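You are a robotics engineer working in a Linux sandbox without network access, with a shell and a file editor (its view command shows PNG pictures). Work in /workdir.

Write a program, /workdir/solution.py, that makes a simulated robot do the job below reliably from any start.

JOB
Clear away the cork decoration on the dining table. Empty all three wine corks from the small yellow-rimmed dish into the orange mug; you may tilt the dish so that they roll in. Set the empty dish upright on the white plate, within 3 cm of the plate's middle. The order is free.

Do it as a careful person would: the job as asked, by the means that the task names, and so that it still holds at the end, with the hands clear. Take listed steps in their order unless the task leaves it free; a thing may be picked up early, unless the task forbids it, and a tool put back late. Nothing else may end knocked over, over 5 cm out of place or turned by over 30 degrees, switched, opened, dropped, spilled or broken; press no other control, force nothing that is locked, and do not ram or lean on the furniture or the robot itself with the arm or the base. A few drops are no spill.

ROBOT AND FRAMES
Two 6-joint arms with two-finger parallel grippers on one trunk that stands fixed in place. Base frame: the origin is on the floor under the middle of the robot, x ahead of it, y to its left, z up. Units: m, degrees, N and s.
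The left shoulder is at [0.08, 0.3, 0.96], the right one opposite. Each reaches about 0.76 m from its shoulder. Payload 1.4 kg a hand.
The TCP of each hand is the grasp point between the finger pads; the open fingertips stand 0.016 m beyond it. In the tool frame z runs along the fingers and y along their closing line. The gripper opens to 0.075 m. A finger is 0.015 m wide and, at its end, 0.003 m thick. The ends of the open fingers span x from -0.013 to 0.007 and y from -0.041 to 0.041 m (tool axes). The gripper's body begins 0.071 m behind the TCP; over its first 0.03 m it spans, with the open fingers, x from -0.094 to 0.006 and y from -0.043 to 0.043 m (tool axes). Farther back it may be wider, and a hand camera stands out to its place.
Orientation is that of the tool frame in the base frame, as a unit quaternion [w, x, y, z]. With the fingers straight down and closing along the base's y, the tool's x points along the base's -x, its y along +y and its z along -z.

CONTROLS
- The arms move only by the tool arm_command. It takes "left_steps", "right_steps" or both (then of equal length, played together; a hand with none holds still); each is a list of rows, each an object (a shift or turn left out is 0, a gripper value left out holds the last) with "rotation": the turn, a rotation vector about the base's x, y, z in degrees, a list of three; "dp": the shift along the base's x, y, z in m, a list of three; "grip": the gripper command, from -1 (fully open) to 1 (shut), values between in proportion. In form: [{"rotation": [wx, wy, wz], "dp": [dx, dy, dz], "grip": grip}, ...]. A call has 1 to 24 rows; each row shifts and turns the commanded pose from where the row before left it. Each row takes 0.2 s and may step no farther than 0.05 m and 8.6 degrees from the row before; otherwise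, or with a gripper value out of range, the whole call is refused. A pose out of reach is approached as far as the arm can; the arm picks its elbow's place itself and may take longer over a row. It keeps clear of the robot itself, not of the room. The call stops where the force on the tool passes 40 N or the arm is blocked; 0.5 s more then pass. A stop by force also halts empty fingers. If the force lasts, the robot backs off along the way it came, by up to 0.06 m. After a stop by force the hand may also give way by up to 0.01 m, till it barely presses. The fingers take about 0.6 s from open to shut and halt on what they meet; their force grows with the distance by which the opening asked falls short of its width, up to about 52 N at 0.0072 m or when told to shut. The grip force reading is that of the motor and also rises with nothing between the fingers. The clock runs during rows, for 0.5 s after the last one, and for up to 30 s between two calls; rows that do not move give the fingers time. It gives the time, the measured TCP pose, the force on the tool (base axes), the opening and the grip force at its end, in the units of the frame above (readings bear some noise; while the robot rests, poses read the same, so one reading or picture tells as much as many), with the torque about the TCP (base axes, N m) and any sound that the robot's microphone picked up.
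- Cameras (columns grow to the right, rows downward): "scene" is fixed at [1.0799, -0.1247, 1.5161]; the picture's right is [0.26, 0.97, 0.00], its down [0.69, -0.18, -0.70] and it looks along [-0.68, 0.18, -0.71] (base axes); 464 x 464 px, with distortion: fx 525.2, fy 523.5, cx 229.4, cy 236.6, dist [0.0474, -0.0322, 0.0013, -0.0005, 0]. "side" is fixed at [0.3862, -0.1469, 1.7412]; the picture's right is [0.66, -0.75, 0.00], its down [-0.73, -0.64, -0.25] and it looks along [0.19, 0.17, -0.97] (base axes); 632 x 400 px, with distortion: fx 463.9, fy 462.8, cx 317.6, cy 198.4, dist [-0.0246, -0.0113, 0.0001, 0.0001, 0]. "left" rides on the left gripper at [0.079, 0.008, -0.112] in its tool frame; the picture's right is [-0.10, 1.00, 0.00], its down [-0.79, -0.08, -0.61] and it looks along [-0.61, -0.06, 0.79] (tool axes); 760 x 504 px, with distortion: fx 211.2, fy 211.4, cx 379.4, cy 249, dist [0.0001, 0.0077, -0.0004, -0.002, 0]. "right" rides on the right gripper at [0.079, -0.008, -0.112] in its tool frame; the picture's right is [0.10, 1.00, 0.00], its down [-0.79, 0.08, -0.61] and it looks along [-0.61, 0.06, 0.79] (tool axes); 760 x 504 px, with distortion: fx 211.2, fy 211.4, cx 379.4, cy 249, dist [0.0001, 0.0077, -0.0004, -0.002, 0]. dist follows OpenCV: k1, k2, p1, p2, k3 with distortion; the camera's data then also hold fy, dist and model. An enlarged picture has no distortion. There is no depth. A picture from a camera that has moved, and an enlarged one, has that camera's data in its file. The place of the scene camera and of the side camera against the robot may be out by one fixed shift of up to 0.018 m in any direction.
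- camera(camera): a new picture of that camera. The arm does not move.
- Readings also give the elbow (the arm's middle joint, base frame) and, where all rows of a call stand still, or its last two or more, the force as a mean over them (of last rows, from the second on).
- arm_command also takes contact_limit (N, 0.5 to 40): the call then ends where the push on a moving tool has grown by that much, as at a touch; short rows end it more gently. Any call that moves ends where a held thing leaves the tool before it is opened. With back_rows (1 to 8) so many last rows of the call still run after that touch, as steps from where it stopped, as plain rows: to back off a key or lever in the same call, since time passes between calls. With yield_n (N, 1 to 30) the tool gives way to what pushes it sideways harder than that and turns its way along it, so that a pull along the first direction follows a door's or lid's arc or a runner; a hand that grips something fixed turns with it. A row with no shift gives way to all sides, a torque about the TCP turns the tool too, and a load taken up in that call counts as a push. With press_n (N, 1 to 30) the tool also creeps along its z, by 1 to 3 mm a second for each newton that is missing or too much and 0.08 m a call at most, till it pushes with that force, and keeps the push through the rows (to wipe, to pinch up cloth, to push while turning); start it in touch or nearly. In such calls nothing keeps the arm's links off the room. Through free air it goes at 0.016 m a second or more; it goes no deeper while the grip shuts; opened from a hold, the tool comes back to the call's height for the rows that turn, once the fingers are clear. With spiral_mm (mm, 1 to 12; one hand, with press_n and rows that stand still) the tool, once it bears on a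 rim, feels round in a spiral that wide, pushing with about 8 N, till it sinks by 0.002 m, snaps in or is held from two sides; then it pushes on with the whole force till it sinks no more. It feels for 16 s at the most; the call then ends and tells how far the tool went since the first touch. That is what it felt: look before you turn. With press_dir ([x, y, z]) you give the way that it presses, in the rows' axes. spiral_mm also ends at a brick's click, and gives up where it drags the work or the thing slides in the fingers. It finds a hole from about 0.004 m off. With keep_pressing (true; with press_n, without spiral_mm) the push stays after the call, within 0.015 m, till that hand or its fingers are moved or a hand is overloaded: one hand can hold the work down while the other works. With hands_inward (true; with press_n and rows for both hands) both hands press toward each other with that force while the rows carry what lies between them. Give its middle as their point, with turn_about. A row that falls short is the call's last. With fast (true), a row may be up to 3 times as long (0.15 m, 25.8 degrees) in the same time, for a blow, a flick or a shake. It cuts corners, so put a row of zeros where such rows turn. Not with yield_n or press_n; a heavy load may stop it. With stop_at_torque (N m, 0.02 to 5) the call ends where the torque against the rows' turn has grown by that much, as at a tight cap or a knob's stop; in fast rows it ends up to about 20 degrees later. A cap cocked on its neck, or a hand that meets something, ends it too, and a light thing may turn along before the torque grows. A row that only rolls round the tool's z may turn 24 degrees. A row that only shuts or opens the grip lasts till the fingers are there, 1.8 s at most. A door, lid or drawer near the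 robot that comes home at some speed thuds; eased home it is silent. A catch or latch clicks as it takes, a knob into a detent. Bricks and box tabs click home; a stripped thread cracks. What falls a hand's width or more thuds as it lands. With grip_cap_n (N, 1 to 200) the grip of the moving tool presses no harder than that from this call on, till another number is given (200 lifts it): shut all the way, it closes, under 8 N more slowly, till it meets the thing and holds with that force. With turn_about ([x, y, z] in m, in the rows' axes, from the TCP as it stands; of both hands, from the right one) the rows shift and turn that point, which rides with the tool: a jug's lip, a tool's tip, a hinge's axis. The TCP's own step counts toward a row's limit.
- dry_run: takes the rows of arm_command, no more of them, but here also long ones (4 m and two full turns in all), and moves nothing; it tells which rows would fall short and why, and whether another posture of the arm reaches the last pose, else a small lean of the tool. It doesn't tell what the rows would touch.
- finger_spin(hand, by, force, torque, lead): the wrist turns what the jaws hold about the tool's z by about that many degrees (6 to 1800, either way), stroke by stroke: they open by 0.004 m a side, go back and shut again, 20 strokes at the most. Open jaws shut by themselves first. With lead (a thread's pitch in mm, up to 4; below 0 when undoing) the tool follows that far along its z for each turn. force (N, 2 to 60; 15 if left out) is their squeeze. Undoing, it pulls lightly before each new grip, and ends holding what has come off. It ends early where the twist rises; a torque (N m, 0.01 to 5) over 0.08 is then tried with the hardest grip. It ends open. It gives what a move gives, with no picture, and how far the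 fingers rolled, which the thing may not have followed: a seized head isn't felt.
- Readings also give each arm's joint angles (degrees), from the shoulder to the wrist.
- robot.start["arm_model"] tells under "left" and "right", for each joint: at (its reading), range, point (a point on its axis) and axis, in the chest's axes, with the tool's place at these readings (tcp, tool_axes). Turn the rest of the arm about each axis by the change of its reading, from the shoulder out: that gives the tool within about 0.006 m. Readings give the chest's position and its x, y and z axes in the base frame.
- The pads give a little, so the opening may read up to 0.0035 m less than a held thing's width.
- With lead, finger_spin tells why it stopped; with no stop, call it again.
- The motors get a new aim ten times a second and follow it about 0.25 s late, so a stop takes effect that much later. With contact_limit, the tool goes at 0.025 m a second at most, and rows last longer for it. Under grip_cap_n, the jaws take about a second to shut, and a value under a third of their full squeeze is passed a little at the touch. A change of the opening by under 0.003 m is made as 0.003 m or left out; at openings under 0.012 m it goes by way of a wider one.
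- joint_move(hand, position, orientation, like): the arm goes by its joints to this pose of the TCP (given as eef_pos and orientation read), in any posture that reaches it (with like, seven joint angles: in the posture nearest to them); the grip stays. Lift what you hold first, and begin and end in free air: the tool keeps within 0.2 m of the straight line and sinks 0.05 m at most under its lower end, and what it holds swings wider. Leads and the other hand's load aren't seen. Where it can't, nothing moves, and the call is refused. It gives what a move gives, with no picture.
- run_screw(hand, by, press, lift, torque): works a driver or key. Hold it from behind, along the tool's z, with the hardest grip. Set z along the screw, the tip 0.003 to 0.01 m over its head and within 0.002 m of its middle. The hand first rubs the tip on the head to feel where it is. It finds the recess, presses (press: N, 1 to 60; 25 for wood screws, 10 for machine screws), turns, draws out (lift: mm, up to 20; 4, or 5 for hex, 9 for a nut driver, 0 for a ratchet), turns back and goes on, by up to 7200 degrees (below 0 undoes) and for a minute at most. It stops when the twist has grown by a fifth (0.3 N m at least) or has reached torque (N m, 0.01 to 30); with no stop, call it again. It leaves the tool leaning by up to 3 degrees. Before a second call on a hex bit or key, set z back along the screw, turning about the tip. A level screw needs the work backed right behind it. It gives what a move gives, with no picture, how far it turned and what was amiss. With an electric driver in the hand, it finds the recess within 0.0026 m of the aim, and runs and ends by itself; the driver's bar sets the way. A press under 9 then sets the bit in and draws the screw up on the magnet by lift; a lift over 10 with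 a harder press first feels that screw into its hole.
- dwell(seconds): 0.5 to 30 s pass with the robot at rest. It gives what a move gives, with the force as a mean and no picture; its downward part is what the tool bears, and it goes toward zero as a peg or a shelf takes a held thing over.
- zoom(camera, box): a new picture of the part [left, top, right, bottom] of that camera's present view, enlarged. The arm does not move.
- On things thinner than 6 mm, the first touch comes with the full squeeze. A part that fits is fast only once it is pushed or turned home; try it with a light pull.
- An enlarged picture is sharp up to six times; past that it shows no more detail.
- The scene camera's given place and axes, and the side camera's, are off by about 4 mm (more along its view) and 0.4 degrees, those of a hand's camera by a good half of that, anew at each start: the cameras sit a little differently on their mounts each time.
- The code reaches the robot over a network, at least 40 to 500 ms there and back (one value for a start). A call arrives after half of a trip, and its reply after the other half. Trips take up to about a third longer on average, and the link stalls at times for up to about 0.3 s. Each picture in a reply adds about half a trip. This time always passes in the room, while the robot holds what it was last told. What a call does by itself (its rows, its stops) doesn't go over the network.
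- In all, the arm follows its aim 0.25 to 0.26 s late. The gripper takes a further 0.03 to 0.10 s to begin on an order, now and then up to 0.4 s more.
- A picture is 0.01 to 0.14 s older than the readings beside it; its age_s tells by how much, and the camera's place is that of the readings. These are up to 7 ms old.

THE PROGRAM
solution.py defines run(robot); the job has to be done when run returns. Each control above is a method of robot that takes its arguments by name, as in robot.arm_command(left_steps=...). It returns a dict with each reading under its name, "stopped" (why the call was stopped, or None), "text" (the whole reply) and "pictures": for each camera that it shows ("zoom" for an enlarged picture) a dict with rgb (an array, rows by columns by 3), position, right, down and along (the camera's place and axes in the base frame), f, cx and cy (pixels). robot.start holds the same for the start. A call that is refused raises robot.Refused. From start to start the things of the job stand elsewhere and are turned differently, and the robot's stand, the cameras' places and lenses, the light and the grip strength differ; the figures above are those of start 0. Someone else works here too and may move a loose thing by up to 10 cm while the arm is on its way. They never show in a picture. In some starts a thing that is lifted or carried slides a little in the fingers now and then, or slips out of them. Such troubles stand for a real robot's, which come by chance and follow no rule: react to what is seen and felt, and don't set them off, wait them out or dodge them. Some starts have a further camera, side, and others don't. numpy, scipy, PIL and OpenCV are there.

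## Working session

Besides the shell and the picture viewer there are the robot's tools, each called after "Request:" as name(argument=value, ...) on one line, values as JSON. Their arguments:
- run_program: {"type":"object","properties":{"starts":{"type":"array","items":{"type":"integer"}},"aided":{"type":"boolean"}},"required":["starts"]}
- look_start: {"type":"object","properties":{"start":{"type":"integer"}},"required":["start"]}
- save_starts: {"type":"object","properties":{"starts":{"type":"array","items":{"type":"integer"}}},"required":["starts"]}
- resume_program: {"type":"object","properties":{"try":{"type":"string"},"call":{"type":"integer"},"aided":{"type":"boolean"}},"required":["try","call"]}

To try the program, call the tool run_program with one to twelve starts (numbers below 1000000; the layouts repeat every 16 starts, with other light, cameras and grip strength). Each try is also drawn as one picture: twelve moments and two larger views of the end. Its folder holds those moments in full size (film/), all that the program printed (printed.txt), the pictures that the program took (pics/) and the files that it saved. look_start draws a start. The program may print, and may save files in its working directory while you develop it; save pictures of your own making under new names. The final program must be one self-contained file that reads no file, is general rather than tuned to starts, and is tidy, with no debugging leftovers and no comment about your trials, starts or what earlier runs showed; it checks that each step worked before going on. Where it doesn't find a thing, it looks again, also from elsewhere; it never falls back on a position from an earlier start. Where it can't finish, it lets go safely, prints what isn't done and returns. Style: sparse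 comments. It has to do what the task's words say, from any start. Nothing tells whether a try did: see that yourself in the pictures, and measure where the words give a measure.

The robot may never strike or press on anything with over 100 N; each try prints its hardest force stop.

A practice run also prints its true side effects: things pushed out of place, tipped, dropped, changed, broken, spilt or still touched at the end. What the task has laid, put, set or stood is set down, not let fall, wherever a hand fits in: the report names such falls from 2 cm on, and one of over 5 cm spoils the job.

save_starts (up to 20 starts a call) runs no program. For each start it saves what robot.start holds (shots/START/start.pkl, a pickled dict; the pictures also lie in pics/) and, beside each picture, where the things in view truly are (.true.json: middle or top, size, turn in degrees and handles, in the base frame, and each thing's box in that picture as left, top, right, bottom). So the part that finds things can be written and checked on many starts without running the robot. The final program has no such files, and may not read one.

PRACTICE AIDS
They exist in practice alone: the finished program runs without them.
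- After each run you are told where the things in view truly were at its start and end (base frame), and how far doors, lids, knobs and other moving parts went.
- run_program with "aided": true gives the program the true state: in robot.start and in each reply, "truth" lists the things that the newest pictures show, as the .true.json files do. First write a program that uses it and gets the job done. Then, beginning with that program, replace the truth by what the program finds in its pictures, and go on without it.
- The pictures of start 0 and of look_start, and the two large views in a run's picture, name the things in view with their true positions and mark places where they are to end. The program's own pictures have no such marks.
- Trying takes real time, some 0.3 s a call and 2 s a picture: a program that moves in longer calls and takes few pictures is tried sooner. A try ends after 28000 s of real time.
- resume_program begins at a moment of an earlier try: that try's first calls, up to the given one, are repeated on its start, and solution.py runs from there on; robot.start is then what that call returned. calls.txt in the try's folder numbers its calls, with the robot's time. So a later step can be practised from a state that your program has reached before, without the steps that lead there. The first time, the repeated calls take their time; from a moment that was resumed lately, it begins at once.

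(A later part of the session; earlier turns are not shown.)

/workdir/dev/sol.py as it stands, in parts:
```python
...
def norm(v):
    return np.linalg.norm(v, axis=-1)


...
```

Request:
run_program(starts=[3200,41777,5202,68403,7204,83605,9206,101207,11208,123209,13210,147211])

```text
start 3200: the program ran to its end; ended at 287 s after 236 calls; force stops 0; side effects: none; picture: runs/021_start3200/film.png
truly, at the start (base frame, m): wine cork middle [0.51, 0.025, 0.768], turned 43.0 degrees; mug middle [0.595, -0.195, 0.795], turned -156.0 degrees; wine cork middle [0.533, 0.004, 0.786], turned 53.0 degrees; wine cork middle [0.531, 0.036, 0.772], turned 43.0 degrees; small dish middle [0.516, 0.021, 0.765], turned 45.0 degrees; side plate middle [0.699, 0.166, 0.762], turned 46.0 degrees; tumbler middle [0.484, 0.223, 0.8], turned 45.0 degrees; spoon middle [0.42, 0.337, 0.752], turned -135.0 degrees
truly, at the end (base frame, m): wine cork middle [0.609, -0.173, 0.804], turned -80.0 degrees; mug middle [0.595, -0.195, 0.795], turned -156.0 degrees; wine cork middle [0.599, -0.197, 0.777], turned -59.0 degrees; wine cork middle [0.623, -0.193, 0.78], turned -13.0 degrees; small dish middle [0.702, 0.164, 0.77], turned 33.0 degrees; side plate middle [0.699, 0.166, 0.762], turned 45.0 degrees; tumbler middle [0.484, 0.223, 0.8], turned 45.0 degrees; spoon middle [0.42, 0.337, 0.752], turned -135.0 degrees; dinner plate middle [0.537, 0.453, 0.762], turned 45.0 degrees
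truly, parts that move: nutcracker lever turns from 0 (shut) to 60 (open) degrees: 0.1 at the start, 0.1 to 0.1 on the way, 0.1 at the end

start 41777: the program ran to its end; ended at 203 s after 204 calls; force stops 0; side effects: none; picture: runs/021_start41777/film.png
truly, at the start (base frame, m): wine cork middle [0.475, 0.061, 0.768], turned 43.0 degrees; mug middle [0.498, -0.113, 0.795], turned 156.0 degrees; wine cork middle [0.498, 0.039, 0.786], turned 53.0 degrees; wine cork middle [0.496, 0.071, 0.772], turned 43.0 degrees; small dish middle [0.481, 0.057, 0.765], turned 45.0 degrees; side plate middle [0.588, 0.197, 0.762], turned 48.0 degrees; tumbler middle [0.449, 0.258, 0.8], turned 45.0 degrees; spoon middle [0.385, 0.372, 0.752], turned -135.0 degrees
truly, at the end (base frame, m): wine cork middle [0.507, -0.139, 0.777], turned 52.0 degrees; mug middle [0.498, -0.113, 0.795], turned 156.0 degrees; wine cork middle [0.527, -0.117, 0.767], turned 7.0 degrees; wine cork middle [0.508, -0.109, 0.782], turned 105.0 degrees; small dish middle [0.59, 0.198, 0.77], turned 46.0 degrees; side plate middle [0.588, 0.197, 0.762], turned 48.0 degrees; tumbler middle [0.449, 0.258, 0.8], turned 45.0 degrees; spoon middle [0.385, 0.372, 0.752], turned -135.0 degrees; dinner plate middle [0.502, 0.488, 0.762], turned 45.0 degrees
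truly, parts that move: nutcracker lever turns from 0 (shut) to 60 (open) degrees: 0.1 at the start, 0.1 to 0.1 on the way, 0.1 at the end

start 5202: the program ran to its end; ended at 338 s after 261 calls; force stops 0; side effects: none; picture: runs/021_start5202/film.png
truly, at the start (base frame, m): wine cork middle [0.475, 0.061, 0.768], turned 43.0 degrees; mug middle [0.549, -0.044, 0.795], turned -157.0 degrees; wine cork middle [0.498, 0.039, 0.786], turned 53.0 degrees; wine cork middle [0.496, 0.071, 0.772], turned 43.0 degrees; small dish middle [0.481, 0.057, 0.765], turned 45.0 degrees; side plate middle [0.653, 0.235, 0.762], turned 127.0 degrees; tumbler middle [0.449, 0.258, 0.8], turned 45.0 degrees; spoon middle [0.385, 0.372, 0.752], turned -135.0 degrees
truly, at the end (base frame, m): wine cork middle [0.569, -0.028, 0.79], turned 128.0 degrees; mug middle [0.549, -0.044, 0.795], turned -157.0 degrees; wine cork middle [0.559, -0.03, 0.767], turned -15.0 degrees; wine cork middle [0.579, -0.041, 0.767], turned -16.0 degrees; small dish middle [0.656, 0.233, 0.77], turned 40.0 degrees; side plate middle [0.653, 0.235, 0.762], turned 127.0 degrees; tumbler middle [0.449, 0.258, 0.8], turned 45.0 degrees; spoon middle [0.385, 0.372, 0.752], turned -135.0 degrees; dinner plate middle [0.502, 0.488, 0.762], turned 45.0 degrees
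truly, parts that move: nutcracker lever turns from 0 (shut) to 60 (open) degrees: 0.1 at the start, 0.1 to 0.1 on the way, 0.1 at the end

start 68403: the program ran to its end; ended at 242 s after 203 calls; force stops 0; side effects: none; picture: runs/021_start68403/film.png
truly, at the start (base frame, m): wine cork middle [0.475, 0.06, 0.768], turned 43.0 degrees; mug middle [0.57, -0.108, 0.795], turned 133.0 degrees; wine cork middle [0.498, 0.039, 0.786], turned 53.0 degrees; wine cork middle [0.496, 0.071, 0.772], turned 43.0 degrees; small dish middle [0.481, 0.056, 0.765], turned 45.0 degrees; side plate middle [0.636, 0.22, 0.762], turned 146.0 degrees; tumbler middle [0.449, 0.258, 0.8], turned 45.0 degrees; spoon middle [0.385, 0.372, 0.752], turned -135.0 degrees
truly, at the end (base frame, m): wine cork middle [0.569, -0.138, 0.819], turned 20.0 degrees; mug middle [0.57, -0.108, 0.795], turned 133.0 degrees; wine cork middle [0.569, -0.126, 0.777], turned -37.0 degrees; wine cork middle [0.593, -0.121, 0.767], turned 26.0 degrees; small dish middle [0.637, 0.221, 0.77], turned 42.0 degrees; side plate middle [0.636, 0.22, 0.762], turned 146.0 degrees; tumbler middle [0.449, 0.258, 0.8], turned 45.0 degrees; spoon middle [0.385, 0.372, 0.752], turned -135.0 degrees; dinner plate middle [0.502, 0.488, 0.762], turned 45.0 degrees
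truly, parts that move: nutcracker lever turns from 0 (shut) to 60 (open) degrees: 0.1 at the start, 0.1 to 0.1 on the way, 0.1 at the end

start 7204: the program ran to its end; ended at 207 s after 204 calls; force stops 0; side effects: none; picture: runs/021_start7204/film.png
truly, at the start (base frame, m): wine cork middle [0.475, 0.061, 0.768], turned 43.0 degrees; mug middle [0.404, -0.047, 0.795], turned 126.0 degrees; wine cork middle [0.498, 0.039, 0.786], turned 53.0 degrees; wine cork middle [0.496, 0.071, 0.772], turned 43.0 degrees; small dish middle [0.481, 0.057, 0.765], turned 45.0 degrees; side plate middle [0.642, 0.229, 0.762], turned 148.0 degrees; tumbler middle [0.449, 0.258, 0.8], turned 45.0 degrees; spoon middle [0.385, 0.372, 0.752], turned -135.0 degrees
truly, at the end (base frame, m): wine cork middle [0.402, -0.068, 0.79], turned 21.0 degrees; mug middle [0.404, -0.047, 0.795], turned 126.0 degrees; wine cork middle [0.408, -0.07, 0.767], turned 31.0 degrees; wine cork middle [0.426, -0.055, 0.767], turned 31.0 degrees; small dish middle [0.643, 0.231, 0.77], turned 54.0 degrees; side plate middle [0.642, 0.229, 0.762], turned 148.0 degrees; tumbler middle [0.449, 0.258, 0.8], turned 45.0 degrees; spoon middle [0.385, 0.372, 0.752], turned -135.0 degrees; dinner plate middle [0.502, 0.488, 0.762], turned 45.0 degrees
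truly, parts that move: nutcracker lever turns from 0 (shut) to 60 (open) degrees: 0.1 at the start, 0.1 to 0.1 on the way, 0.1 at the end

start 83605: the program ran to its end; ended at 258 s after 206 calls; force stops 0; side effects: none; picture: runs/021_start83605/film.png
truly, at the start (base frame, m): wine cork middle [0.475, 0.131, 0.768], turned 43.0 degrees; mug middle [0.436, -0.011, 0.795], turned -83.0 degrees; wine cork middle [0.498, 0.11, 0.786], turned 53.0 degrees; wine cork middle [0.496, 0.142, 0.772], turned 43.0 degrees; small dish middle [0.481, 0.127, 0.765], turned 45.0 degrees; side plate middle [0.656, 0.305, 0.762], turned 122.0 degrees; tumbler middle [0.449, 0.329, 0.8], turned 45.0 degrees; spoon middle [0.385, 0.443, 0.752], turned -135.0 degrees
truly, at the end (base frame, m): wine cork middle [0.439, 0.016, 0.8], turned -53.0 degrees; mug middle [0.436, -0.011, 0.795], turned -83.0 degrees; wine cork middle [0.428, 0.013, 0.778], turned 50.0 degrees; wine cork middle [0.445, -0.004, 0.789], turned -45.0 degrees; small dish middle [0.659, 0.304, 0.77], turned 47.0 degrees; side plate middle [0.656, 0.305, 0.762], turned 122.0 degrees; tumbler middle [0.449, 0.329, 0.8], turned 45.0 degrees; spoon middle [0.385, 0.443, 0.752], turned -135.0 degrees
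truly, parts that move: nutcracker lever turns from 0 (shut) to 60 (open) degrees: 0.1 at the start, 0.1 to 0.1 on the way, 0.1 at the end

start 9206: the program ran to its end; ended at 308 s after 271 calls; force stops 0; side effects: none; picture: runs/021_start9206/film.png
truly, at the start (base frame, m): wine cork middle [0.545, -0.01, 0.768], turned 43.0 degrees; mug middle [0.621, -0.184, 0.795], turned 79.0 degrees; wine cork middle [0.569, -0.031, 0.786], turned 53.0 degrees; wine cork middle [0.567, 0.0, 0.772], turned 43.0 degrees; small dish middle [0.552, -0.014, 0.765], turned 45.0 degrees; side plate middle [0.709, 0.152, 0.762], turned 146.0 degrees; spoon middle [0.455, 0.301, 0.752], turned -135.0 degrees; tumbler middle [0.52, 0.187, 0.8], turned 45.0 degrees; dinner plate middle [0.573, 0.417, 0.762], turned 45.0 degrees
truly, at the end (base frame, m): wine cork middle [0.626, -0.193, 0.777], turned 17.0 degrees; mug middle [0.621, -0.184, 0.795], turned 79.0 degrees; wine cork middle [0.603, -0.202, 0.809], turned -1.0 degrees; small dish middle [0.711, 0.15, 0.77], turned 46.0 degrees; side plate middle [0.709, 0.152, 0.762], turned 146.0 degrees; tumbler middle [0.52, 0.187, 0.8], turned 45.0 degrees; spoon middle [0.455, 0.301, 0.752], turned -135.0 degrees; dinner plate middle [0.573, 0.417, 0.762], turned 45.0 degrees
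truly, parts that move: nutcracker lever turns from 0 (shut) to 60 (open) degrees: 0.1 at the start, 0.1 to 0.1 on the way, 0.1 at the end

start 101207: the program ran to its end; ended at 247 s after 204 calls; force stops 0; side effects: none; picture: runs/021_start101207/film.png
truly, at the start (base frame, m): wine cork middle [0.51, 0.096, 0.768], turned 43.0 degrees; mug middle [0.487, -0.044, 0.795], turned -55.0 degrees; wine cork middle [0.533, 0.075, 0.786], turned 53.0 degrees; wine cork middle [0.531, 0.106, 0.772], turned 43.0 degrees; small dish middle [0.516, 0.092, 0.765], turned 45.0 degrees; side plate middle [0.652, 0.253, 0.762], turned 134.0 degrees; tumbler middle [0.484, 0.293, 0.8], turned 45.0 degrees; spoon middle [0.42, 0.407, 0.752], turned -135.0 degrees
truly, at the end (base frame, m): wine cork middle [0.484, -0.033, 0.787], turned -135.0 degrees; mug middle [0.487, -0.044, 0.795], turned -55.0 degrees; wine cork middle [0.467, -0.032, 0.767], turned 47.0 degrees; wine cork middle [0.486, -0.019, 0.767], turned 45.0 degrees; small dish middle [0.652, 0.255, 0.77], turned 54.0 degrees; side plate middle [0.652, 0.253, 0.762], turned 134.0 degrees; tumbler middle [0.484, 0.293, 0.8], turned 45.0 degrees; spoon middle [0.42, 0.407, 0.752], turned -135.0 degrees; dinner plate middle [0.537, 0.523, 0.762], turned 45.0 degrees
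truly, parts that move: nutcracker lever turns from 0 (shut) to 60 (open) degrees: 0.1 at the start, 0.1 to 0.1 on the way, 0.1 at the end

start 11208: the program ran to its end; ended at 317 s after 268 calls; force stops 0; side effects: none; picture: runs/021_start11208/film.png
truly, at the start (base frame, m): wine cork middle [0.439, 0.096, 0.768], turned 43.0 degrees; mug middle [0.511, -0.06, 0.795], turned 126.0 degrees; wine cork middle [0.463, 0.075, 0.786], turned 53.0 degrees; wine cork middle [0.461, 0.106, 0.772], turned 43.0 degrees; small dish middle [0.446, 0.092, 0.765], turned 45.0 degrees; side plate middle [0.594, 0.221, 0.762], turned -49.0 degrees; tumbler middle [0.414, 0.293, 0.8], turned 45.0 degrees; spoon middle [0.349, 0.407, 0.752], turned -135.0 degrees
truly, at the end (base frame, m): wine cork middle [0.516, -0.096, 0.777], turned 162.0 degrees; mug middle [0.511, -0.06, 0.795], turned 126.0 degrees; wine cork middle [0.524, -0.066, 0.767], turned -69.0 degrees; wine cork middle [0.53, -0.078, 0.785], turned -101.0 degrees; small dish middle [0.596, 0.221, 0.77], turned 38.0 degrees; side plate middle [0.594, 0.221, 0.762], turned -49.0 degrees; tumbler middle [0.414, 0.293, 0.8], turned 45.0 degrees; spoon middle [0.349, 0.407, 0.752], turned -135.0 degrees; dinner plate middle [0.467, 0.523, 0.762], turned 45.0 degrees; nutcracker lever middle [0.809, 0.139, 0.925], turned to 0.1 degrees (shut 0.0, open 60.0)
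truly, parts that move: nutcracker lever turns from 0 (shut) to 60 (open) degrees: 0.1 at the start, 0.1 to 0.1 on the way, 0.1 at the end

start 123209: the program ran to its end; ended at 260 s after 209 calls; force stops 0; side effects: none; picture: runs/021_start123209/film.png
truly, at the start (base frame, m): wine cork middle [0.51, 0.025, 0.768], turned 43.0 degrees; mug middle [0.574, -0.179, 0.795], turned 54.0 degrees; wine cork middle [0.533, 0.004, 0.786], turned 53.0 degrees; wine cork middle [0.531, 0.035, 0.772], turned 43.0 degrees; small dish middle [0.516, 0.021, 0.765], turned 45.0 degrees; side plate middle [0.636, 0.133, 0.762], turned 143.0 degrees; tumbler middle [0.484, 0.223, 0.8], turned 45.0 degrees; spoon middle [0.42, 0.336, 0.752], turned -135.0 degrees
truly, at the end (base frame, m): wine cork middle [0.55, -0.197, 0.809], turned 16.0 degrees; mug middle [0.574, -0.179, 0.795], turned 54.0 degrees; wine cork middle [0.557, -0.203, 0.777], turned 9.0 degrees; wine cork middle [0.575, -0.189, 0.777], turned -35.0 degrees; small dish middle [0.64, 0.133, 0.77], turned 37.0 degrees; side plate middle [0.636, 0.133, 0.762], turned 143.0 degrees; tumbler middle [0.484, 0.223, 0.8], turned 45.0 degrees; spoon middle [0.42, 0.336, 0.752], turned -135.0 degrees; dinner plate middle [0.537, 0.452, 0.762], turned 45.0 degrees
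truly, parts that move: nutcracker lever turns from 0 (shut) to 60 (open) degrees: 0.1 at the start, 0.1 to 0.1 on the way, 0.1 at the end

start 13210: the program ran to its end; ended at 290 s after 260 calls; force stops 0; side effects: none; picture: runs/021_start13210/film.png
truly, at the start (base frame, m): wine cork middle [0.51, 0.025, 0.768], turned 43.0 degrees; mug middle [0.587, -0.156, 0.795], turned 136.0 degrees; wine cork middle [0.533, 0.004, 0.786], turned 53.0 degrees; wine cork middle [0.531, 0.036, 0.772], turned 43.0 degrees; small dish middle [0.516, 0.021, 0.765], turned 45.0 degrees; side plate middle [0.675, 0.202, 0.762], turned -137.0 degrees; tumbler middle [0.484, 0.223, 0.8], turned 45.0 degrees; spoon middle [0.42, 0.337, 0.752], turned -135.0 degrees
truly, at the end (base frame, m): wine cork middle [0.589, -0.165, 0.777], turned -88.0 degrees; mug middle [0.587, -0.156, 0.795], turned 136.0 degrees; wine cork middle [0.597, -0.186, 0.777], turned 5.0 degrees; wine cork middle [0.616, -0.168, 0.779], turned -21.0 degrees; small dish middle [0.678, 0.203, 0.77], turned 32.0 degrees; side plate middle [0.675, 0.202, 0.762], turned -137.0 degrees; tumbler middle [0.484, 0.223, 0.8], turned 45.0 degrees; spoon middle [0.42, 0.337, 0.752], turned -135.0 degrees; dinner plate middle [0.537, 0.453, 0.762], turned 45.0 degrees
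truly, parts that move: nutcracker lever turns from 0 (shut) to 60 (open) degrees: 0.1 at the start, 0.1 to 0.1 on the way, 0.1 at the end

start 147211: the program ran to its end; ended at 204 s after 209 calls; force stops 0; side effects: none; picture: runs/021_start147211/film.png
truly, at the start (base frame, m): wine cork middle [0.475, 0.061, 0.768], turned 43.0 degrees; mug middle [0.583, -0.121, 0.795], turned 86.0 degrees; wine cork middle [0.498, 0.039, 0.786], turned 53.0 degrees; wine cork middle [0.496, 0.071, 0.772], turned 43.0 degrees; small dish middle [0.481, 0.057, 0.765], turned 45.0 degrees; side plate middle [0.59, 0.17, 0.762], turned -43.0 degrees; tumbler middle [0.449, 0.258, 0.8], turned 45.0 degrees; spoon middle [0.385, 0.372, 0.752], turned -135.0 degrees
truly, at the end (base frame, m): wine cork middle [0.571, -0.136, 0.767], turned -28.0 degrees; mug middle [0.583, -0.121, 0.795], turned 87.0 degrees; wine cork middle [0.584, -0.16, 0.777], turned 5.0 degrees; wine cork middle [0.595, -0.138, 0.777], turned 51.0 degrees; small dish middle [0.591, 0.171, 0.77], turned 41.0 degrees; side plate middle [0.59, 0.17, 0.762], turned -43.0 degrees; tumbler middle [0.449, 0.258, 0.8], turned 45.0 degrees; spoon middle [0.385, 0.372, 0.752], turned -135.0 degrees; dinner plate middle [0.502, 0.488, 0.762], turned 45.0 degrees
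truly, parts that move: nutcracker lever turns from 0 (shut) to 60 (open) degrees: 0.1 at the start, 0.1 to 0.1 on the way, 0.1 at the end
```

```bash
cd /workdir && cat > dev/meas.py <<'E'
import numpy as np
def check(s,mug,yaw,corks,dish,plate):
    ax=np.array(mug)-0.0195*np.array([np.cos(np.radians(yaw)),np.sin(np.radians(yaw))])
    print(s,'corks from mug axis mm',[int(round(1000*np.linalg.norm(np.array(c[:2])-ax))) for c in corks],'z',[c[2] for c in corks],'dish off mm %.0f'%(1000*np.linalg.norm(np.subtract(dish,plate))))
E
python3 - <<'E'
import sys; sys.path.insert(0,'/workdir/dev')
from meas import check
check(3200,(.595,-.195),-156,[(.609,-.173,.804),(.599,-.197,.777),(.623,-.193,.78)],(.702,.164),(.699,.166))
check(41777,(.498,-.113),156,[(.507,-.139,.777),(.527,-.117,.767),(.508,-.109,.782)],(.59,.198),(.588,.197))
check(5202,(.549,-.044),-157,[(.569,-.028,.79),(.559,-.03,.767),(.579,-.041,.767)],(.656,.233),(.653,.235))
check(68403,(.57,-.108),133,[(.569,-.138,.819),(.569,-.126,.777),(.593,-.121,.767)],(.637,.221),(.636,.22))
check(7204,(.404,-.047),126,[(.402,-.068,.79),(.408,-.07,.767),(.426,-.055,.767)],(.643,.231),(.642,.229))
check(83605,(.436,-.011),-83,[(.439,.016,.8),(.428,.013,.778),(.445,-.004,.789)],(.659,.304),(.656,.305))
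check(9206,(.621,-.184),79,[(.626,-.193,.777),(.603,-.202,.809)],(.711,.15),(.709,.152))
check(101207,(.487,-.044),-55,[(.484,-.033,.787),(.467,-.032,.767),(.486,-.019,.767)],(.652,.255),(.652,.253))
check(11208,(.511,-.06),126,[(.516,-.096,.777),(.524,-.066,.767),(.53,-.078,.785)],(.596,.221),(.594,.221))
check(123209,(.574,-.179),54,[(.55,-.197,.809),(.557,-.203,.777),(.575,-.189,.777)],(.64,.133),(.636,.133))
check(13210,(.587,-.156),136,[(.589,-.165,.777),(.597,-.186,.777),(.616,-.168,.779)],(.678,.203),(.675,.202))
check(147211,(.583,-.121),87,[(.571,-.136,.767),(.584,-.16,.777),(.595,-.138,.777)],(.591,.171),(.59,.17))
E
cat runs/021_*/printed.txt | sort | uniq -c; cat dev/mugsheet.py; python3 dev/mugsheet.py 021_start9206; for r in 5202 9206 11208 13210 41777; do awk '{print $4}' runs/021_start$r/calls.txt | cut -c1 | tr -d '\n' | sed 's/z\+/Z/g'; echo; done
```

```text
3200 corks from mug axis mm [15, 17, 12] z [0.804, 0.777, 0.78] dish off mm 4
41777 corks from mug axis mm [20, 12, 14] z [0.777, 0.767, 0.782] dish off mm 2
5202 corks from mug axis mm [9, 10, 13] z [0.79, 0.767, 0.767] dish off mm 4
68403 corks from mug axis mm [21, 15, 10] z [0.819, 0.777, 0.767] dish off mm 1
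7204 corks from mug axis mm [14, 10, 13] z [0.79, 0.767, 0.767] dish off mm 2
83605 corks from mug axis mm [9, 7, 17] z [0.8, 0.778, 0.789] dish off mm 3
9206 corks from mug axis mm [13, 14] z [0.777, 0.809] dish off mm 3
101207 corks from mug axis mm [10, 10, 14] z [0.787, 0.767, 0.767] dish off mm 2
11208 corks from mug axis mm [21, 10, 8] z [0.777, 0.767, 0.785] dish off mm 2
123209 corks from mug axis mm [13, 10, 14] z [0.809, 0.777, 0.777] dish off mm 4
13210 corks from mug axis mm [13, 17, 15] z [0.777, 0.777, 0.779] dish off mm 3
147211 corks from mug axis mm [12, 20, 13] z [0.767, 0.777, 0.777] dish off mm 1
import sys,glob,os,json,cv2,numpy as np
sys.path.insert(0,'/workdir'); from tools import sheet
from PIL import Image
ims=[]
for run in sys.argv[1:]:
    P=sorted(glob.glob(f'/workdir/runs/{run}/pics/*.png')); kinds=[os.path.basename(p)[4:-4] for p in P]
    hand=lambda k: k in('left','right')
    idx=[i for i in range(4,len(P)-4) if hand(kinds[i]) and kinds[i-1]=='side' and kinds[i-2]=='scene' and hand(kinds[i-3]) and hand(kinds[i-4]) and kinds[i+1]=='scene']
    row=[]
    for i in idx[-3:]:
        for j in (i-3,):
            im=np.array(Image.open(P[j]).convert('RGB'))[90:310,270:490]; im=cv2.resize(im,(330,330),interpolation=cv2.INTER_CUBIC)
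            cv2.putText(im,run[4:]+' '+os.path.basename(P[j])[:3],(3,16),0,0.55,(0,0,255),2); row.append(im)
    p=[p for p,k in zip(P,kinds) if k=='side'][-1]; im=np.array(Image.open(p).convert('RGB'))
    f=im.astype(float); m=((f[...,0]>170)&(f[...,2]<0.33*f[...,0])&(f[...,1]<0.62*f[...,0])).astype(np.uint8)
    s=cv2.boxFilter(m.astype(np.float32),-1,(45,45)); y,x=np.unravel_index(s.argmax(),s.shape)
    row=(row+[np.zeros((330,330,3),np.uint8)]*3)[:3]+[cv2.resize(cv2.getRectSubPix(im,(110,110),(float(x),float(y))),(330,330),interpolation=cv2.INTER_CUBIC)]
    ims+=row
sheet(ims,4,'/workdir/pics/a.png',(330,330))
aaacZcccZaaacccaaaaaacccaaaaaaaaaacccaaaaaaacaaaaacccaaaaaacZcccZaaacccaaaaacccaaaaaaaaaaaaaacccaaaaaaaacaaaaaacccaaaaaacZcccZaaacccaaaaaacccaaaaaaaaaaaaacccaaaacaacccaaaaaccccZaaacccaaaaaacccaaaaaaaaaaaaacaaaaaaacccaaacaaaacaaaaaaaaaaacZcccZ
aacZcccZaaacccaaaaacccaaaaaaaaaacccaaaaaaaaacaaaaacccaaaaaaccccZaaacccaaaaacccaaaaaaaaaaaaacccaaaaaaaacaaaaacccaaaaaacZcccZaaacccaaaaacccaaaaaaaaaaaacccaaaaaacaaaaaacccaaaaaacZcccZaaacccaaaaacccaaaaaaaaaaaaaacaaaaaaacccaaaaaaaacaaaaaacaaaaaaaaaaacZcccZ
aaacZcccZaaacccaaaaaacccaaaaaaaaaaaaacccaaaaaaaacaaaacccaaaaaccccZaaacccaaaaaacccaaaaaaaaaaacccaaaaacaaaaacccaaaaaacZcccZaaacccaaaaacccaaaaaaaaaaaaacccaaaaaaaaacaaaaacccaaaaaacZcccZaaacccaaaaaacccaaaaaaaaaaaaacaaaaaaaacccaaaacaaaaacaaaaaaaaaaacZcccZ
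aaacZcccZaaacccaaaaacccaaaaaaaaaaacccaaaaacaaaaacccaaaaaacZcccZaaacccaaaaaacccaaaaaaaaaaaacccaaaaaaacaaaacccaaaaacZcccZaaacccaaaaacccaaaaaaaaaaaacccaaaaaacaaaacccaaaaaaccccZaaacccaaaaacccaaaaaaaaaaaaaacaaaaaaacccaaaaacaaaaacaaaaaaaaaaacZcccZ
aaacZcccZaaacccaaaaaacccaaaaaaaaaaacccaaaaaacaaaaacccaaaaaaccccZaaacccaaaaacccaaaaaaaaaaaaacccaaaaaaacaaaacccaaaaaacZcccZaaacccaaaaaacccaaaaaaaaaaaaaacaaaaaaaacccaaaacaaaaacaaaaaaaaaacZcccZ
```

View /workdir/pics/a.png

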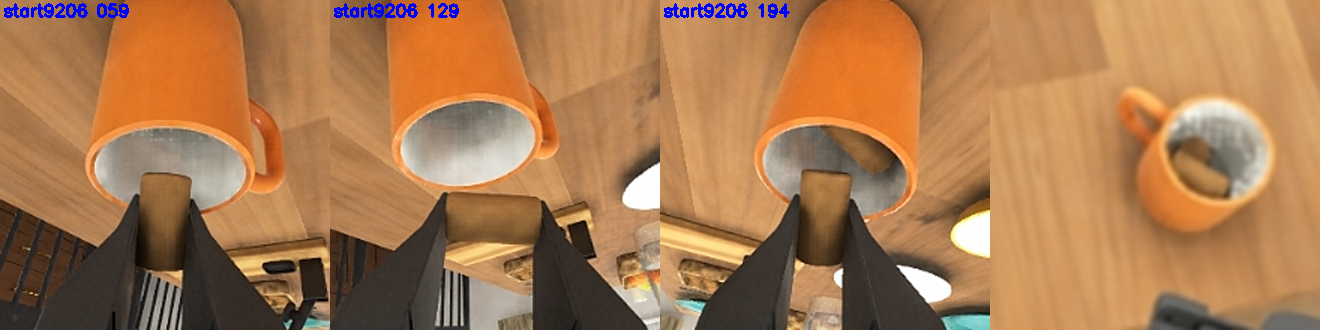

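View /workdir/runs/021_start9206/film.png

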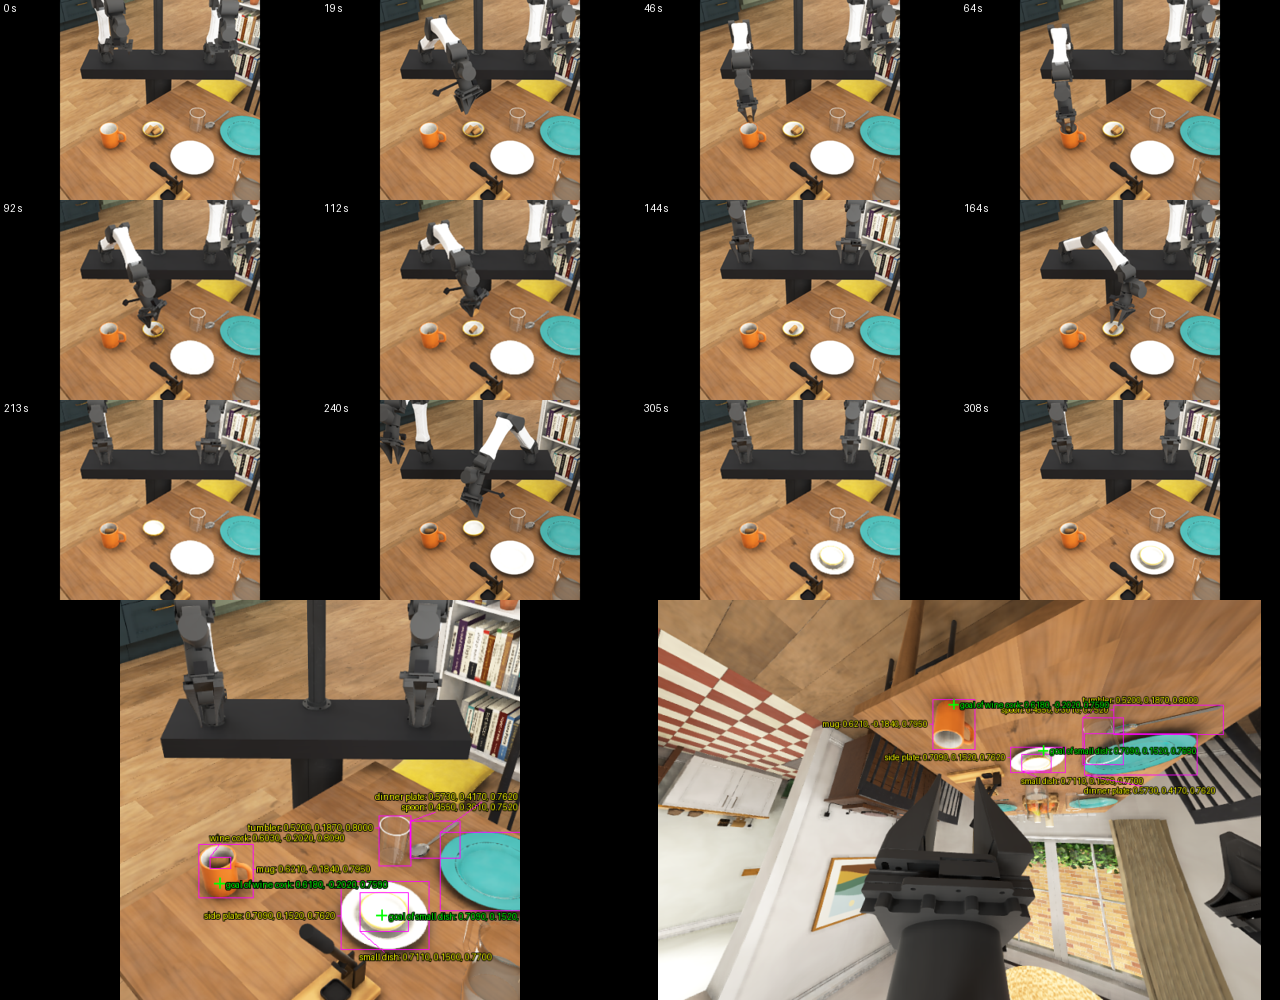

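Request:
run_program(starts=[15212,163213,17214,187215,555564,777773,888894,999999,246801,135794,424246,606068])

```text
start 15212: the program ran to its end; ended at 286 s after 257 calls; force stops 0; side effects: none; picture: runs/022_start15212/film.png
truly, at the start (base frame, m): wine cork middle [0.475, 0.061, 0.768], turned 43.0 degrees; mug middle [0.535, -0.073, 0.795], turned 139.0 degrees; wine cork middle [0.498, 0.039, 0.786], turned 53.0 degrees; wine cork middle [0.496, 0.071, 0.772], turned 43.0 degrees; small dish middle [0.481, 0.057, 0.765], turned 45.0 degrees; side plate middle [0.583, 0.177, 0.762], turned -42.0 degrees; tumbler middle [0.449, 0.258, 0.8], turned 45.0 degrees; spoon middle [0.385, 0.372, 0.752], turned -135.0 degrees
truly, at the end (base frame, m): wine cork middle [0.541, -0.073, 0.777], turned 33.0 degrees; mug middle [0.535, -0.073, 0.795], turned 139.0 degrees; wine cork middle [0.548, -0.098, 0.777], turned 12.0 degrees; wine cork middle [0.558, -0.08, 0.808], turned -21.0 degrees; small dish middle [0.586, 0.176, 0.77], turned 36.0 degrees; side plate middle [0.583, 0.177, 0.762], turned -42.0 degrees; tumbler middle [0.449, 0.258, 0.8], turned 45.0 degrees; spoon middle [0.385, 0.372, 0.752], turned -135.0 degrees; dinner plate middle [0.502, 0.488, 0.762], turned 45.0 degrees
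truly, parts that move: nutcracker lever turns from 0 (shut) to 60 (open) degrees: 0.1 at the start, 0.1 to 0.1 on the way, 0.1 at the end

start 163213: the program ran to its end; ended at 273 s after 270 calls; force stops 0; side effects: none; picture: runs/022_start163213/film.png
truly, at the start (base frame, m): wine cork middle [0.475, 0.061, 0.768], turned 43.0 degrees; mug middle [0.564, -0.156, 0.795], turned -126.0 degrees; wine cork middle [0.498, 0.039, 0.786], turned 53.0 degrees; wine cork middle [0.496, 0.071, 0.772], turned 43.0 degrees; small dish middle [0.481, 0.057, 0.765], turned 45.0 degrees; side plate middle [0.619, 0.163, 0.762], turned 137.0 degrees; tumbler middle [0.449, 0.258, 0.8], turned 45.0 degrees; spoon middle [0.385, 0.372, 0.752], turned -135.0 degrees
truly, at the end (base frame, m): wine cork middle [0.582, -0.135, 0.79], turned 30.0 degrees; mug middle [0.564, -0.156, 0.795], turned -126.0 degrees; wine cork middle [0.561, -0.145, 0.777], turned -45.0 degrees; small dish middle [0.621, 0.163, 0.77], turned 56.0 degrees; side plate middle [0.619, 0.163, 0.762], turned 137.0 degrees; tumbler middle [0.449, 0.258, 0.8], turned 45.0 degrees; spoon middle [0.385, 0.372, 0.752], turned -135.0 degrees; dinner plate middle [0.502, 0.488, 0.762], turned 45.0 degrees
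truly, parts that move: nutcracker lever turns from 0 (shut) to 60 (open) degrees: 0.1 at the start, 0.1 to 0.1 on the way, 0.1 at the end

start 17214: the program ran to its end; ended at 237 s after 205 calls; force stops 0; side effects: none; picture: runs/022_start17214/film.png
truly, at the start (base frame, m): wine cork middle [0.475, 0.06, 0.768], turned 43.0 degrees; mug middle [0.542, -0.113, 0.795], turned -101.0 degrees; wine cork middle [0.498, 0.039, 0.786], turned 53.0 degrees; wine cork middle [0.496, 0.071, 0.772], turned 43.0 degrees; small dish middle [0.481, 0.056, 0.765], turned 45.0 degrees; side plate middle [0.656, 0.248, 0.762], turned -57.0 degrees; tumbler middle [0.449, 0.258, 0.8], turned 45.0 degrees; spoon middle [0.385, 0.372, 0.752], turned -135.0 degrees
truly, at the end (base frame, m): wine cork middle [0.541, -0.104, 0.792], turned -9.0 degrees; mug middle [0.542, -0.113, 0.795], turned -101.0 degrees; wine cork middle [0.54, -0.095, 0.767], turned 63.0 degrees; wine cork middle [0.56, -0.079, 0.777], turned 24.0 degrees; small dish middle [0.656, 0.247, 0.77], turned 41.0 degrees; side plate middle [0.656, 0.248, 0.762], turned -57.0 degrees; tumbler middle [0.449, 0.258, 0.8], turned 45.0 degrees; spoon middle [0.385, 0.372, 0.752], turned -135.0 degrees; dinner plate middle [0.502, 0.488, 0.762], turned 45.0 degrees
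truly, parts that move: nutcracker lever turns from 0 (shut) to 60 (open) degrees: 0.1 at the start, 0.1 to 0.1 on the way, 0.1 at the end

start 187215: the program ran to its end; ended at 227 s after 209 calls; force stops 0; side effects: none; picture: runs/022_start187215/film.png
truly, at the start (base frame, m): wine cork middle [0.439, 0.096, 0.768], turned 43.0 degrees; mug middle [0.551, -0.109, 0.795], turned 175.0 degrees; wine cork middle [0.463, 0.075, 0.786], turned 53.0 degrees; wine cork middle [0.461, 0.106, 0.772], turned 43.0 degrees; small dish middle [0.446, 0.092, 0.765], turned 45.0 degrees; side plate middle [0.566, 0.225, 0.762], turned -34.0 degrees; tumbler middle [0.414, 0.293, 0.8], turned 45.0 degrees; spoon middle [0.349, 0.407, 0.752], turned -135.0 degrees; dinner plate middle [0.467, 0.523, 0.762], turned 45.0 degrees
truly, at the end (base frame, m): wine cork middle [0.562, -0.101, 0.779], turned 69.0 degrees; mug middle [0.551, -0.109, 0.795], turned 175.0 degrees; wine cork middle [0.563, -0.125, 0.777], turned 10.0 degrees; wine cork middle [0.584, -0.108, 0.767], turned 11.0 degrees; small dish middle [0.568, 0.225, 0.77], turned 56.0 degrees; side plate middle [0.566, 0.225, 0.762], turned -34.0 degrees; tumbler middle [0.414, 0.293, 0.8], turned 45.0 degrees; spoon middle [0.349, 0.407, 0.752], turned -135.0 degrees; dinner plate middle [0.467, 0.523, 0.762], turned 45.0 degrees; nutcracker lever middle [0.809, 0.139, 0.925], turned to 0.1 degrees (shut 0.0, open 60.0)
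truly, parts that move: nutcracker lever turns from 0 (shut) to 60 (open) degrees: 0.1 at the start, 0.1 to 0.1 on the way, 0.1 at the end

start 555564: the program ran to its end; ended at 206 s after 213 calls; force stops 0; side effects: none; picture: runs/022_start555564/film.png
truly, at the start (base frame, m): wine cork middle [0.475, 0.06, 0.768], turned 43.0 degrees; mug middle [0.535, -0.073, 0.795], turned 139.0 degrees; wine cork middle [0.498, 0.039, 0.786], turned 53.0 degrees; wine cork middle [0.496, 0.071, 0.772], turned 43.0 degrees; small dish middle [0.481, 0.056, 0.765], turned 45.0 degrees; side plate middle [0.583, 0.177, 0.762], turned -42.0 degrees; tumbler middle [0.449, 0.258, 0.8], turned 45.0 degrees; spoon middle [0.385, 0.372, 0.752], turned -135.0 degrees
truly, at the end (base frame, m): wine cork middle [0.541, -0.077, 0.797], turned -53.0 degrees; mug middle [0.535, -0.073, 0.795], turned 139.0 degrees; wine cork middle [0.541, -0.105, 0.777], turned 13.0 degrees; wine cork middle [0.56, -0.086, 0.777], turned 20.0 degrees; small dish middle [0.584, 0.177, 0.77], turned 40.0 degrees; side plate middle [0.583, 0.177, 0.762], turned -42.0 degrees; tumbler middle [0.449, 0.258, 0.8], turned 45.0 degrees; spoon middle [0.385, 0.372, 0.752], turned -135.0 degrees; dinner plate middle [0.502, 0.488, 0.762], turned 45.0 degrees
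truly, parts that move: nutcracker lever turns from 0 (shut) to 60 (open) degrees: 0.1 at the start, 0.1 to 0.1 on the way, 0.1 at the end

start 777773: the program ran to its end; ended at 247 s after 202 calls; force stops 0; side effects: none; picture: runs/022_start777773/film.png
truly, at the start (base frame, m): wine cork middle [0.475, 0.061, 0.768], turned 43.0 degrees; mug middle [0.564, -0.156, 0.795], turned -126.0 degrees; wine cork middle [0.498, 0.039, 0.786], turned 53.0 degrees; wine cork middle [0.496, 0.071, 0.772], turned 43.0 degrees; small dish middle [0.481, 0.057, 0.765], turned 45.0 degrees; side plate middle [0.619, 0.163, 0.762], turned 137.0 degrees; tumbler middle [0.449, 0.258, 0.8], turned 45.0 degrees; spoon middle [0.385, 0.372, 0.752], turned -135.0 degrees
truly, at the end (base frame, m): wine cork middle [0.581, -0.13, 0.79], turned 76.0 degrees; mug middle [0.564, -0.156, 0.795], turned -126.0 degrees; wine cork middle [0.568, -0.151, 0.777], turned -36.0 degrees; wine cork middle [0.585, -0.134, 0.767], turned 43.0 degrees; small dish middle [0.622, 0.163, 0.77], turned 42.0 degrees; side plate middle [0.619, 0.163, 0.762], turned 137.0 degrees; tumbler middle [0.449, 0.258, 0.8], turned 45.0 degrees; spoon middle [0.385, 0.372, 0.752], turned -135.0 degrees; dinner plate middle [0.502, 0.488, 0.762], turned 45.0 degrees
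truly, parts that move: nutcracker lever turns from 0 (shut) to 60 (open) degrees: 0.1 at the start, 0.1 to 0.1 on the way, 0.1 at the end

start 888894: the program ran to its end; ended at 275 s after 238 calls; force stops 0; side effects: none; picture: runs/022_start888894/film.png
truly, at the start (base frame, m): wine cork middle [0.475, 0.061, 0.768], turned 43.0 degrees; mug middle [0.542, -0.113, 0.795], turned -101.0 degrees; wine cork middle [0.498, 0.039, 0.786], turned 53.0 degrees; wine cork middle [0.496, 0.071, 0.772], turned 43.0 degrees; small dish middle [0.481, 0.057, 0.765], turned 45.0 degrees; side plate middle [0.655, 0.248, 0.762], turned -57.0 degrees; tumbler middle [0.449, 0.258, 0.8], turned 45.0 degrees; spoon middle [0.385, 0.372, 0.752], turned -135.0 degrees
truly, at the end (base frame, m): wine cork middle [0.548, -0.1, 0.788], turned -167.0 degrees; mug middle [0.542, -0.113, 0.795], turned -101.0 degrees; wine cork middle [0.537, -0.091, 0.767], turned 13.0 degrees; wine cork middle [0.56, -0.091, 0.771], turned 19.0 degrees; small dish middle [0.657, 0.248, 0.77], turned 34.0 degrees; side plate middle [0.655, 0.248, 0.762], turned -57.0 degrees; tumbler middle [0.449, 0.258, 0.8], turned 45.0 degrees; spoon middle [0.385, 0.372, 0.752], turned -135.0 degrees; dinner plate middle [0.502, 0.488, 0.762], turned 45.0 degrees
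truly, parts that move: nutcracker lever turns from 0 (shut) to 60 (open) degrees: 0.1 at the start, 0.1 to 0.1 on the way, 0.1 at the end
Setback: the dish has moved

start 999999: the program ran to its end; ended at 304 s after 279 calls; force stops 0; side effects: none; picture: runs/022_start999999/film.png
truly, at the start (base frame, m): wine cork middle [0.439, 0.096, 0.768], turned 43.0 degrees; mug middle [0.551, -0.109, 0.795], turned 175.0 degrees; wine cork middle [0.463, 0.075, 0.786], turned 53.0 degrees; wine cork middle [0.461, 0.106, 0.772], turned 43.0 degrees; small dish middle [0.446, 0.092, 0.765], turned 45.0 degrees; side plate middle [0.566, 0.225, 0.762], turned -34.0 degrees; tumbler middle [0.414, 0.293, 0.8], turned 45.0 degrees; spoon middle [0.349, 0.407, 0.752], turned -135.0 degrees; dinner plate middle [0.467, 0.523, 0.762], turned 45.0 degrees
truly, at the end (base frame, m): wine cork middle [0.557, -0.113, 0.767], turned -165.0 degrees; mug middle [0.551, -0.109, 0.795], turned 175.0 degrees; wine cork middle [0.579, -0.104, 0.767], turned 19.0 degrees; wine cork middle [0.576, -0.118, 0.79], turned 60.0 degrees; small dish middle [0.536, 0.189, 0.77], turned 40.0 degrees; side plate middle [0.535, 0.191, 0.762], turned -34.0 degrees; tumbler middle [0.414, 0.293, 0.8], turned 45.0 degrees; spoon middle [0.349, 0.407, 0.752], turned -135.0 degrees; dinner plate middle [0.467, 0.523, 0.762], turned 45.0 degrees; nutcracker lever middle [0.809, 0.139, 0.925], turned to 0.1 degrees (shut 0.0, open 60.0)
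truly, parts that move: nutcracker lever turns from 0 (shut) to 60 (open) degrees: 0.1 at the start, 0.1 to 0.1 on the way, 0.1 at the end

start 246801: the program ran to its end; ended at 259 s after 231 calls; force stops 0; side effects: none; picture: runs/022_start246801/film.png
truly, at the start (base frame, m): wine cork middle [0.475, 0.061, 0.768], turned 43.0 degrees; mug middle [0.498, -0.113, 0.795], turned 156.0 degrees; wine cork middle [0.498, 0.039, 0.786], turned 53.0 degrees; wine cork middle [0.496, 0.071, 0.772], turned 43.0 degrees; small dish middle [0.481, 0.057, 0.765], turned 45.0 degrees; side plate middle [0.588, 0.197, 0.762], turned 48.0 degrees; tumbler middle [0.449, 0.258, 0.8], turned 45.0 degrees; spoon middle [0.385, 0.372, 0.752], turned -135.0 degrees
truly, at the end (base frame, m): wine cork middle [0.503, -0.129, 0.772], turned 43.0 degrees; mug middle [0.498, -0.113, 0.795], turned 156.0 degrees; wine cork middle [0.526, -0.111, 0.79], turned 42.0 degrees; small dish middle [0.587, 0.199, 0.77], turned 53.0 degrees; side plate middle [0.588, 0.197, 0.762], turned 48.0 degrees; tumbler middle [0.449, 0.258, 0.8], turned 45.0 degrees; spoon middle [0.385, 0.372, 0.752], turned -135.0 degrees; dinner plate middle [0.502, 0.488, 0.762], turned 45.0 degrees
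truly, parts that move: nutcracker lever turns from 0 (shut) to 60 (open) degrees: 0.1 at the start, 0.1 to 0.1 on the way, 0.1 at the end
Setback: the dish has moved

start 135794: the program ran to its end; ended at 203 s after 205 calls; force stops 0; side effects: none; picture: runs/022_start135794/film.png
truly, at the start (base frame, m): wine cork middle [0.475, 0.061, 0.768], turned 43.0 degrees; mug middle [0.549, -0.044, 0.795], turned -157.0 degrees; wine cork middle [0.498, 0.039, 0.786], turned 53.0 degrees; wine cork middle [0.496, 0.071, 0.772], turned 43.0 degrees; small dish middle [0.481, 0.057, 0.765], turned 45.0 degrees; side plate middle [0.653, 0.235, 0.762], turned 127.0 degrees; tumbler middle [0.449, 0.258, 0.8], turned 45.0 degrees; spoon middle [0.385, 0.372, 0.752], turned -135.0 degrees
truly, at the end (base frame, m): wine cork middle [0.551, -0.033, 0.788], turned -17.0 degrees; mug middle [0.549, -0.044, 0.795], turned -157.0 degrees; wine cork middle [0.572, -0.05, 0.767], turned 115.0 degrees; wine cork middle [0.577, -0.025, 0.779], turned 100.0 degrees; small dish middle [0.655, 0.235, 0.77], turned 46.0 degrees; side plate middle [0.653, 0.235, 0.762], turned 127.0 degrees; tumbler middle [0.449, 0.258, 0.8], turned 45.0 degrees; spoon middle [0.385, 0.372, 0.752], turned -135.0 degrees; dinner plate middle [0.502, 0.488, 0.762], turned 45.0 degrees
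truly, parts that move: nutcracker lever turns from 0 (shut) to 60 (open) degrees: 0.1 at the start, 0.1 to 0.1 on the way, 0.1 at the end

start 424246: the program ran to its end; ended at 282 s after 259 calls; force stops 0; side effects: none; picture: runs/022_start424246/film.png
truly, at the start (base frame, m): wine cork middle [0.545, -0.01, 0.768], turned 43.0 degrees; mug middle [0.621, -0.184, 0.795], turned 79.0 degrees; wine cork middle [0.569, -0.031, 0.786], turned 53.0 degrees; wine cork middle [0.567, 0.0, 0.772], turned 43.0 degrees; small dish middle [0.552, -0.014, 0.765], turned 45.0 degrees; side plate middle [0.709, 0.152, 0.762], turned 146.0 degrees; tumbler middle [0.52, 0.187, 0.8], turned 45.0 degrees; spoon middle [0.455, 0.301, 0.752], turned -135.0 degrees
truly, at the end (base frame, m): wine cork middle [0.621, -0.21, 0.809], turned 67.0 degrees; mug middle [0.621, -0.184, 0.795], turned 79.0 degrees; wine cork middle [0.614, -0.222, 0.777], turned 0.0 degrees; wine cork middle [0.623, -0.197, 0.777], turned 68.0 degrees; small dish middle [0.715, 0.151, 0.77], turned 60.0 degrees; side plate middle [0.709, 0.152, 0.762], turned 146.0 degrees; tumbler middle [0.52, 0.187, 0.8], turned 45.0 degrees; spoon middle [0.455, 0.301, 0.752], turned -135.0 degrees; dinner plate middle [0.573, 0.417, 0.762], turned 45.0 degrees
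truly, parts that move: nutcracker lever turns from 0 (shut) to 60 (open) degrees: 0.1 at the start, 0.1 to 0.1 on the way, 0.1 at the end

start 606068: the program ran to its end; ended at 219 s after 207 calls; force stops 0; side effects: none; picture: runs/022_start606068/film.png
truly, at the start (base frame, m): wine cork middle [0.475, 0.061, 0.768], turned 43.0 degrees; mug middle [0.404, -0.047, 0.795], turned 126.0 degrees; wine cork middle [0.498, 0.039, 0.786], turned 53.0 degrees; wine cork middle [0.496, 0.071, 0.772], turned 43.0 degrees; small dish middle [0.481, 0.057, 0.765], turned 45.0 degrees; side plate middle [0.642, 0.229, 0.762], turned 148.0 degrees; tumbler middle [0.449, 0.258, 0.8], turned 45.0 degrees; spoon middle [0.385, 0.372, 0.752], turned -135.0 degrees
truly, at the end (base frame, m): wine cork middle [0.416, -0.042, 0.777], turned -65.0 degrees; mug middle [0.404, -0.047, 0.795], turned 126.0 degrees; wine cork middle [0.403, -0.071, 0.767], turned 37.0 degrees; wine cork middle [0.434, -0.071, 0.777], turned -9.0 degrees; small dish middle [0.639, 0.228, 0.77], turned 49.0 degrees; side plate middle [0.642, 0.229, 0.762], turned 148.0 degrees; tumbler middle [0.449, 0.258, 0.8], turned 45.0 degrees; spoon middle [0.385, 0.372, 0.752], turned -135.0 degrees; dinner plate middle [0.502, 0.488, 0.762], turned 45.0 degrees
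truly, parts that move: nutcracker lever turns from 0 (shut) to 60 (open) degrees: 0.1 at the start, 0.1 to 0.1 on the way, 0.1 at the end
```

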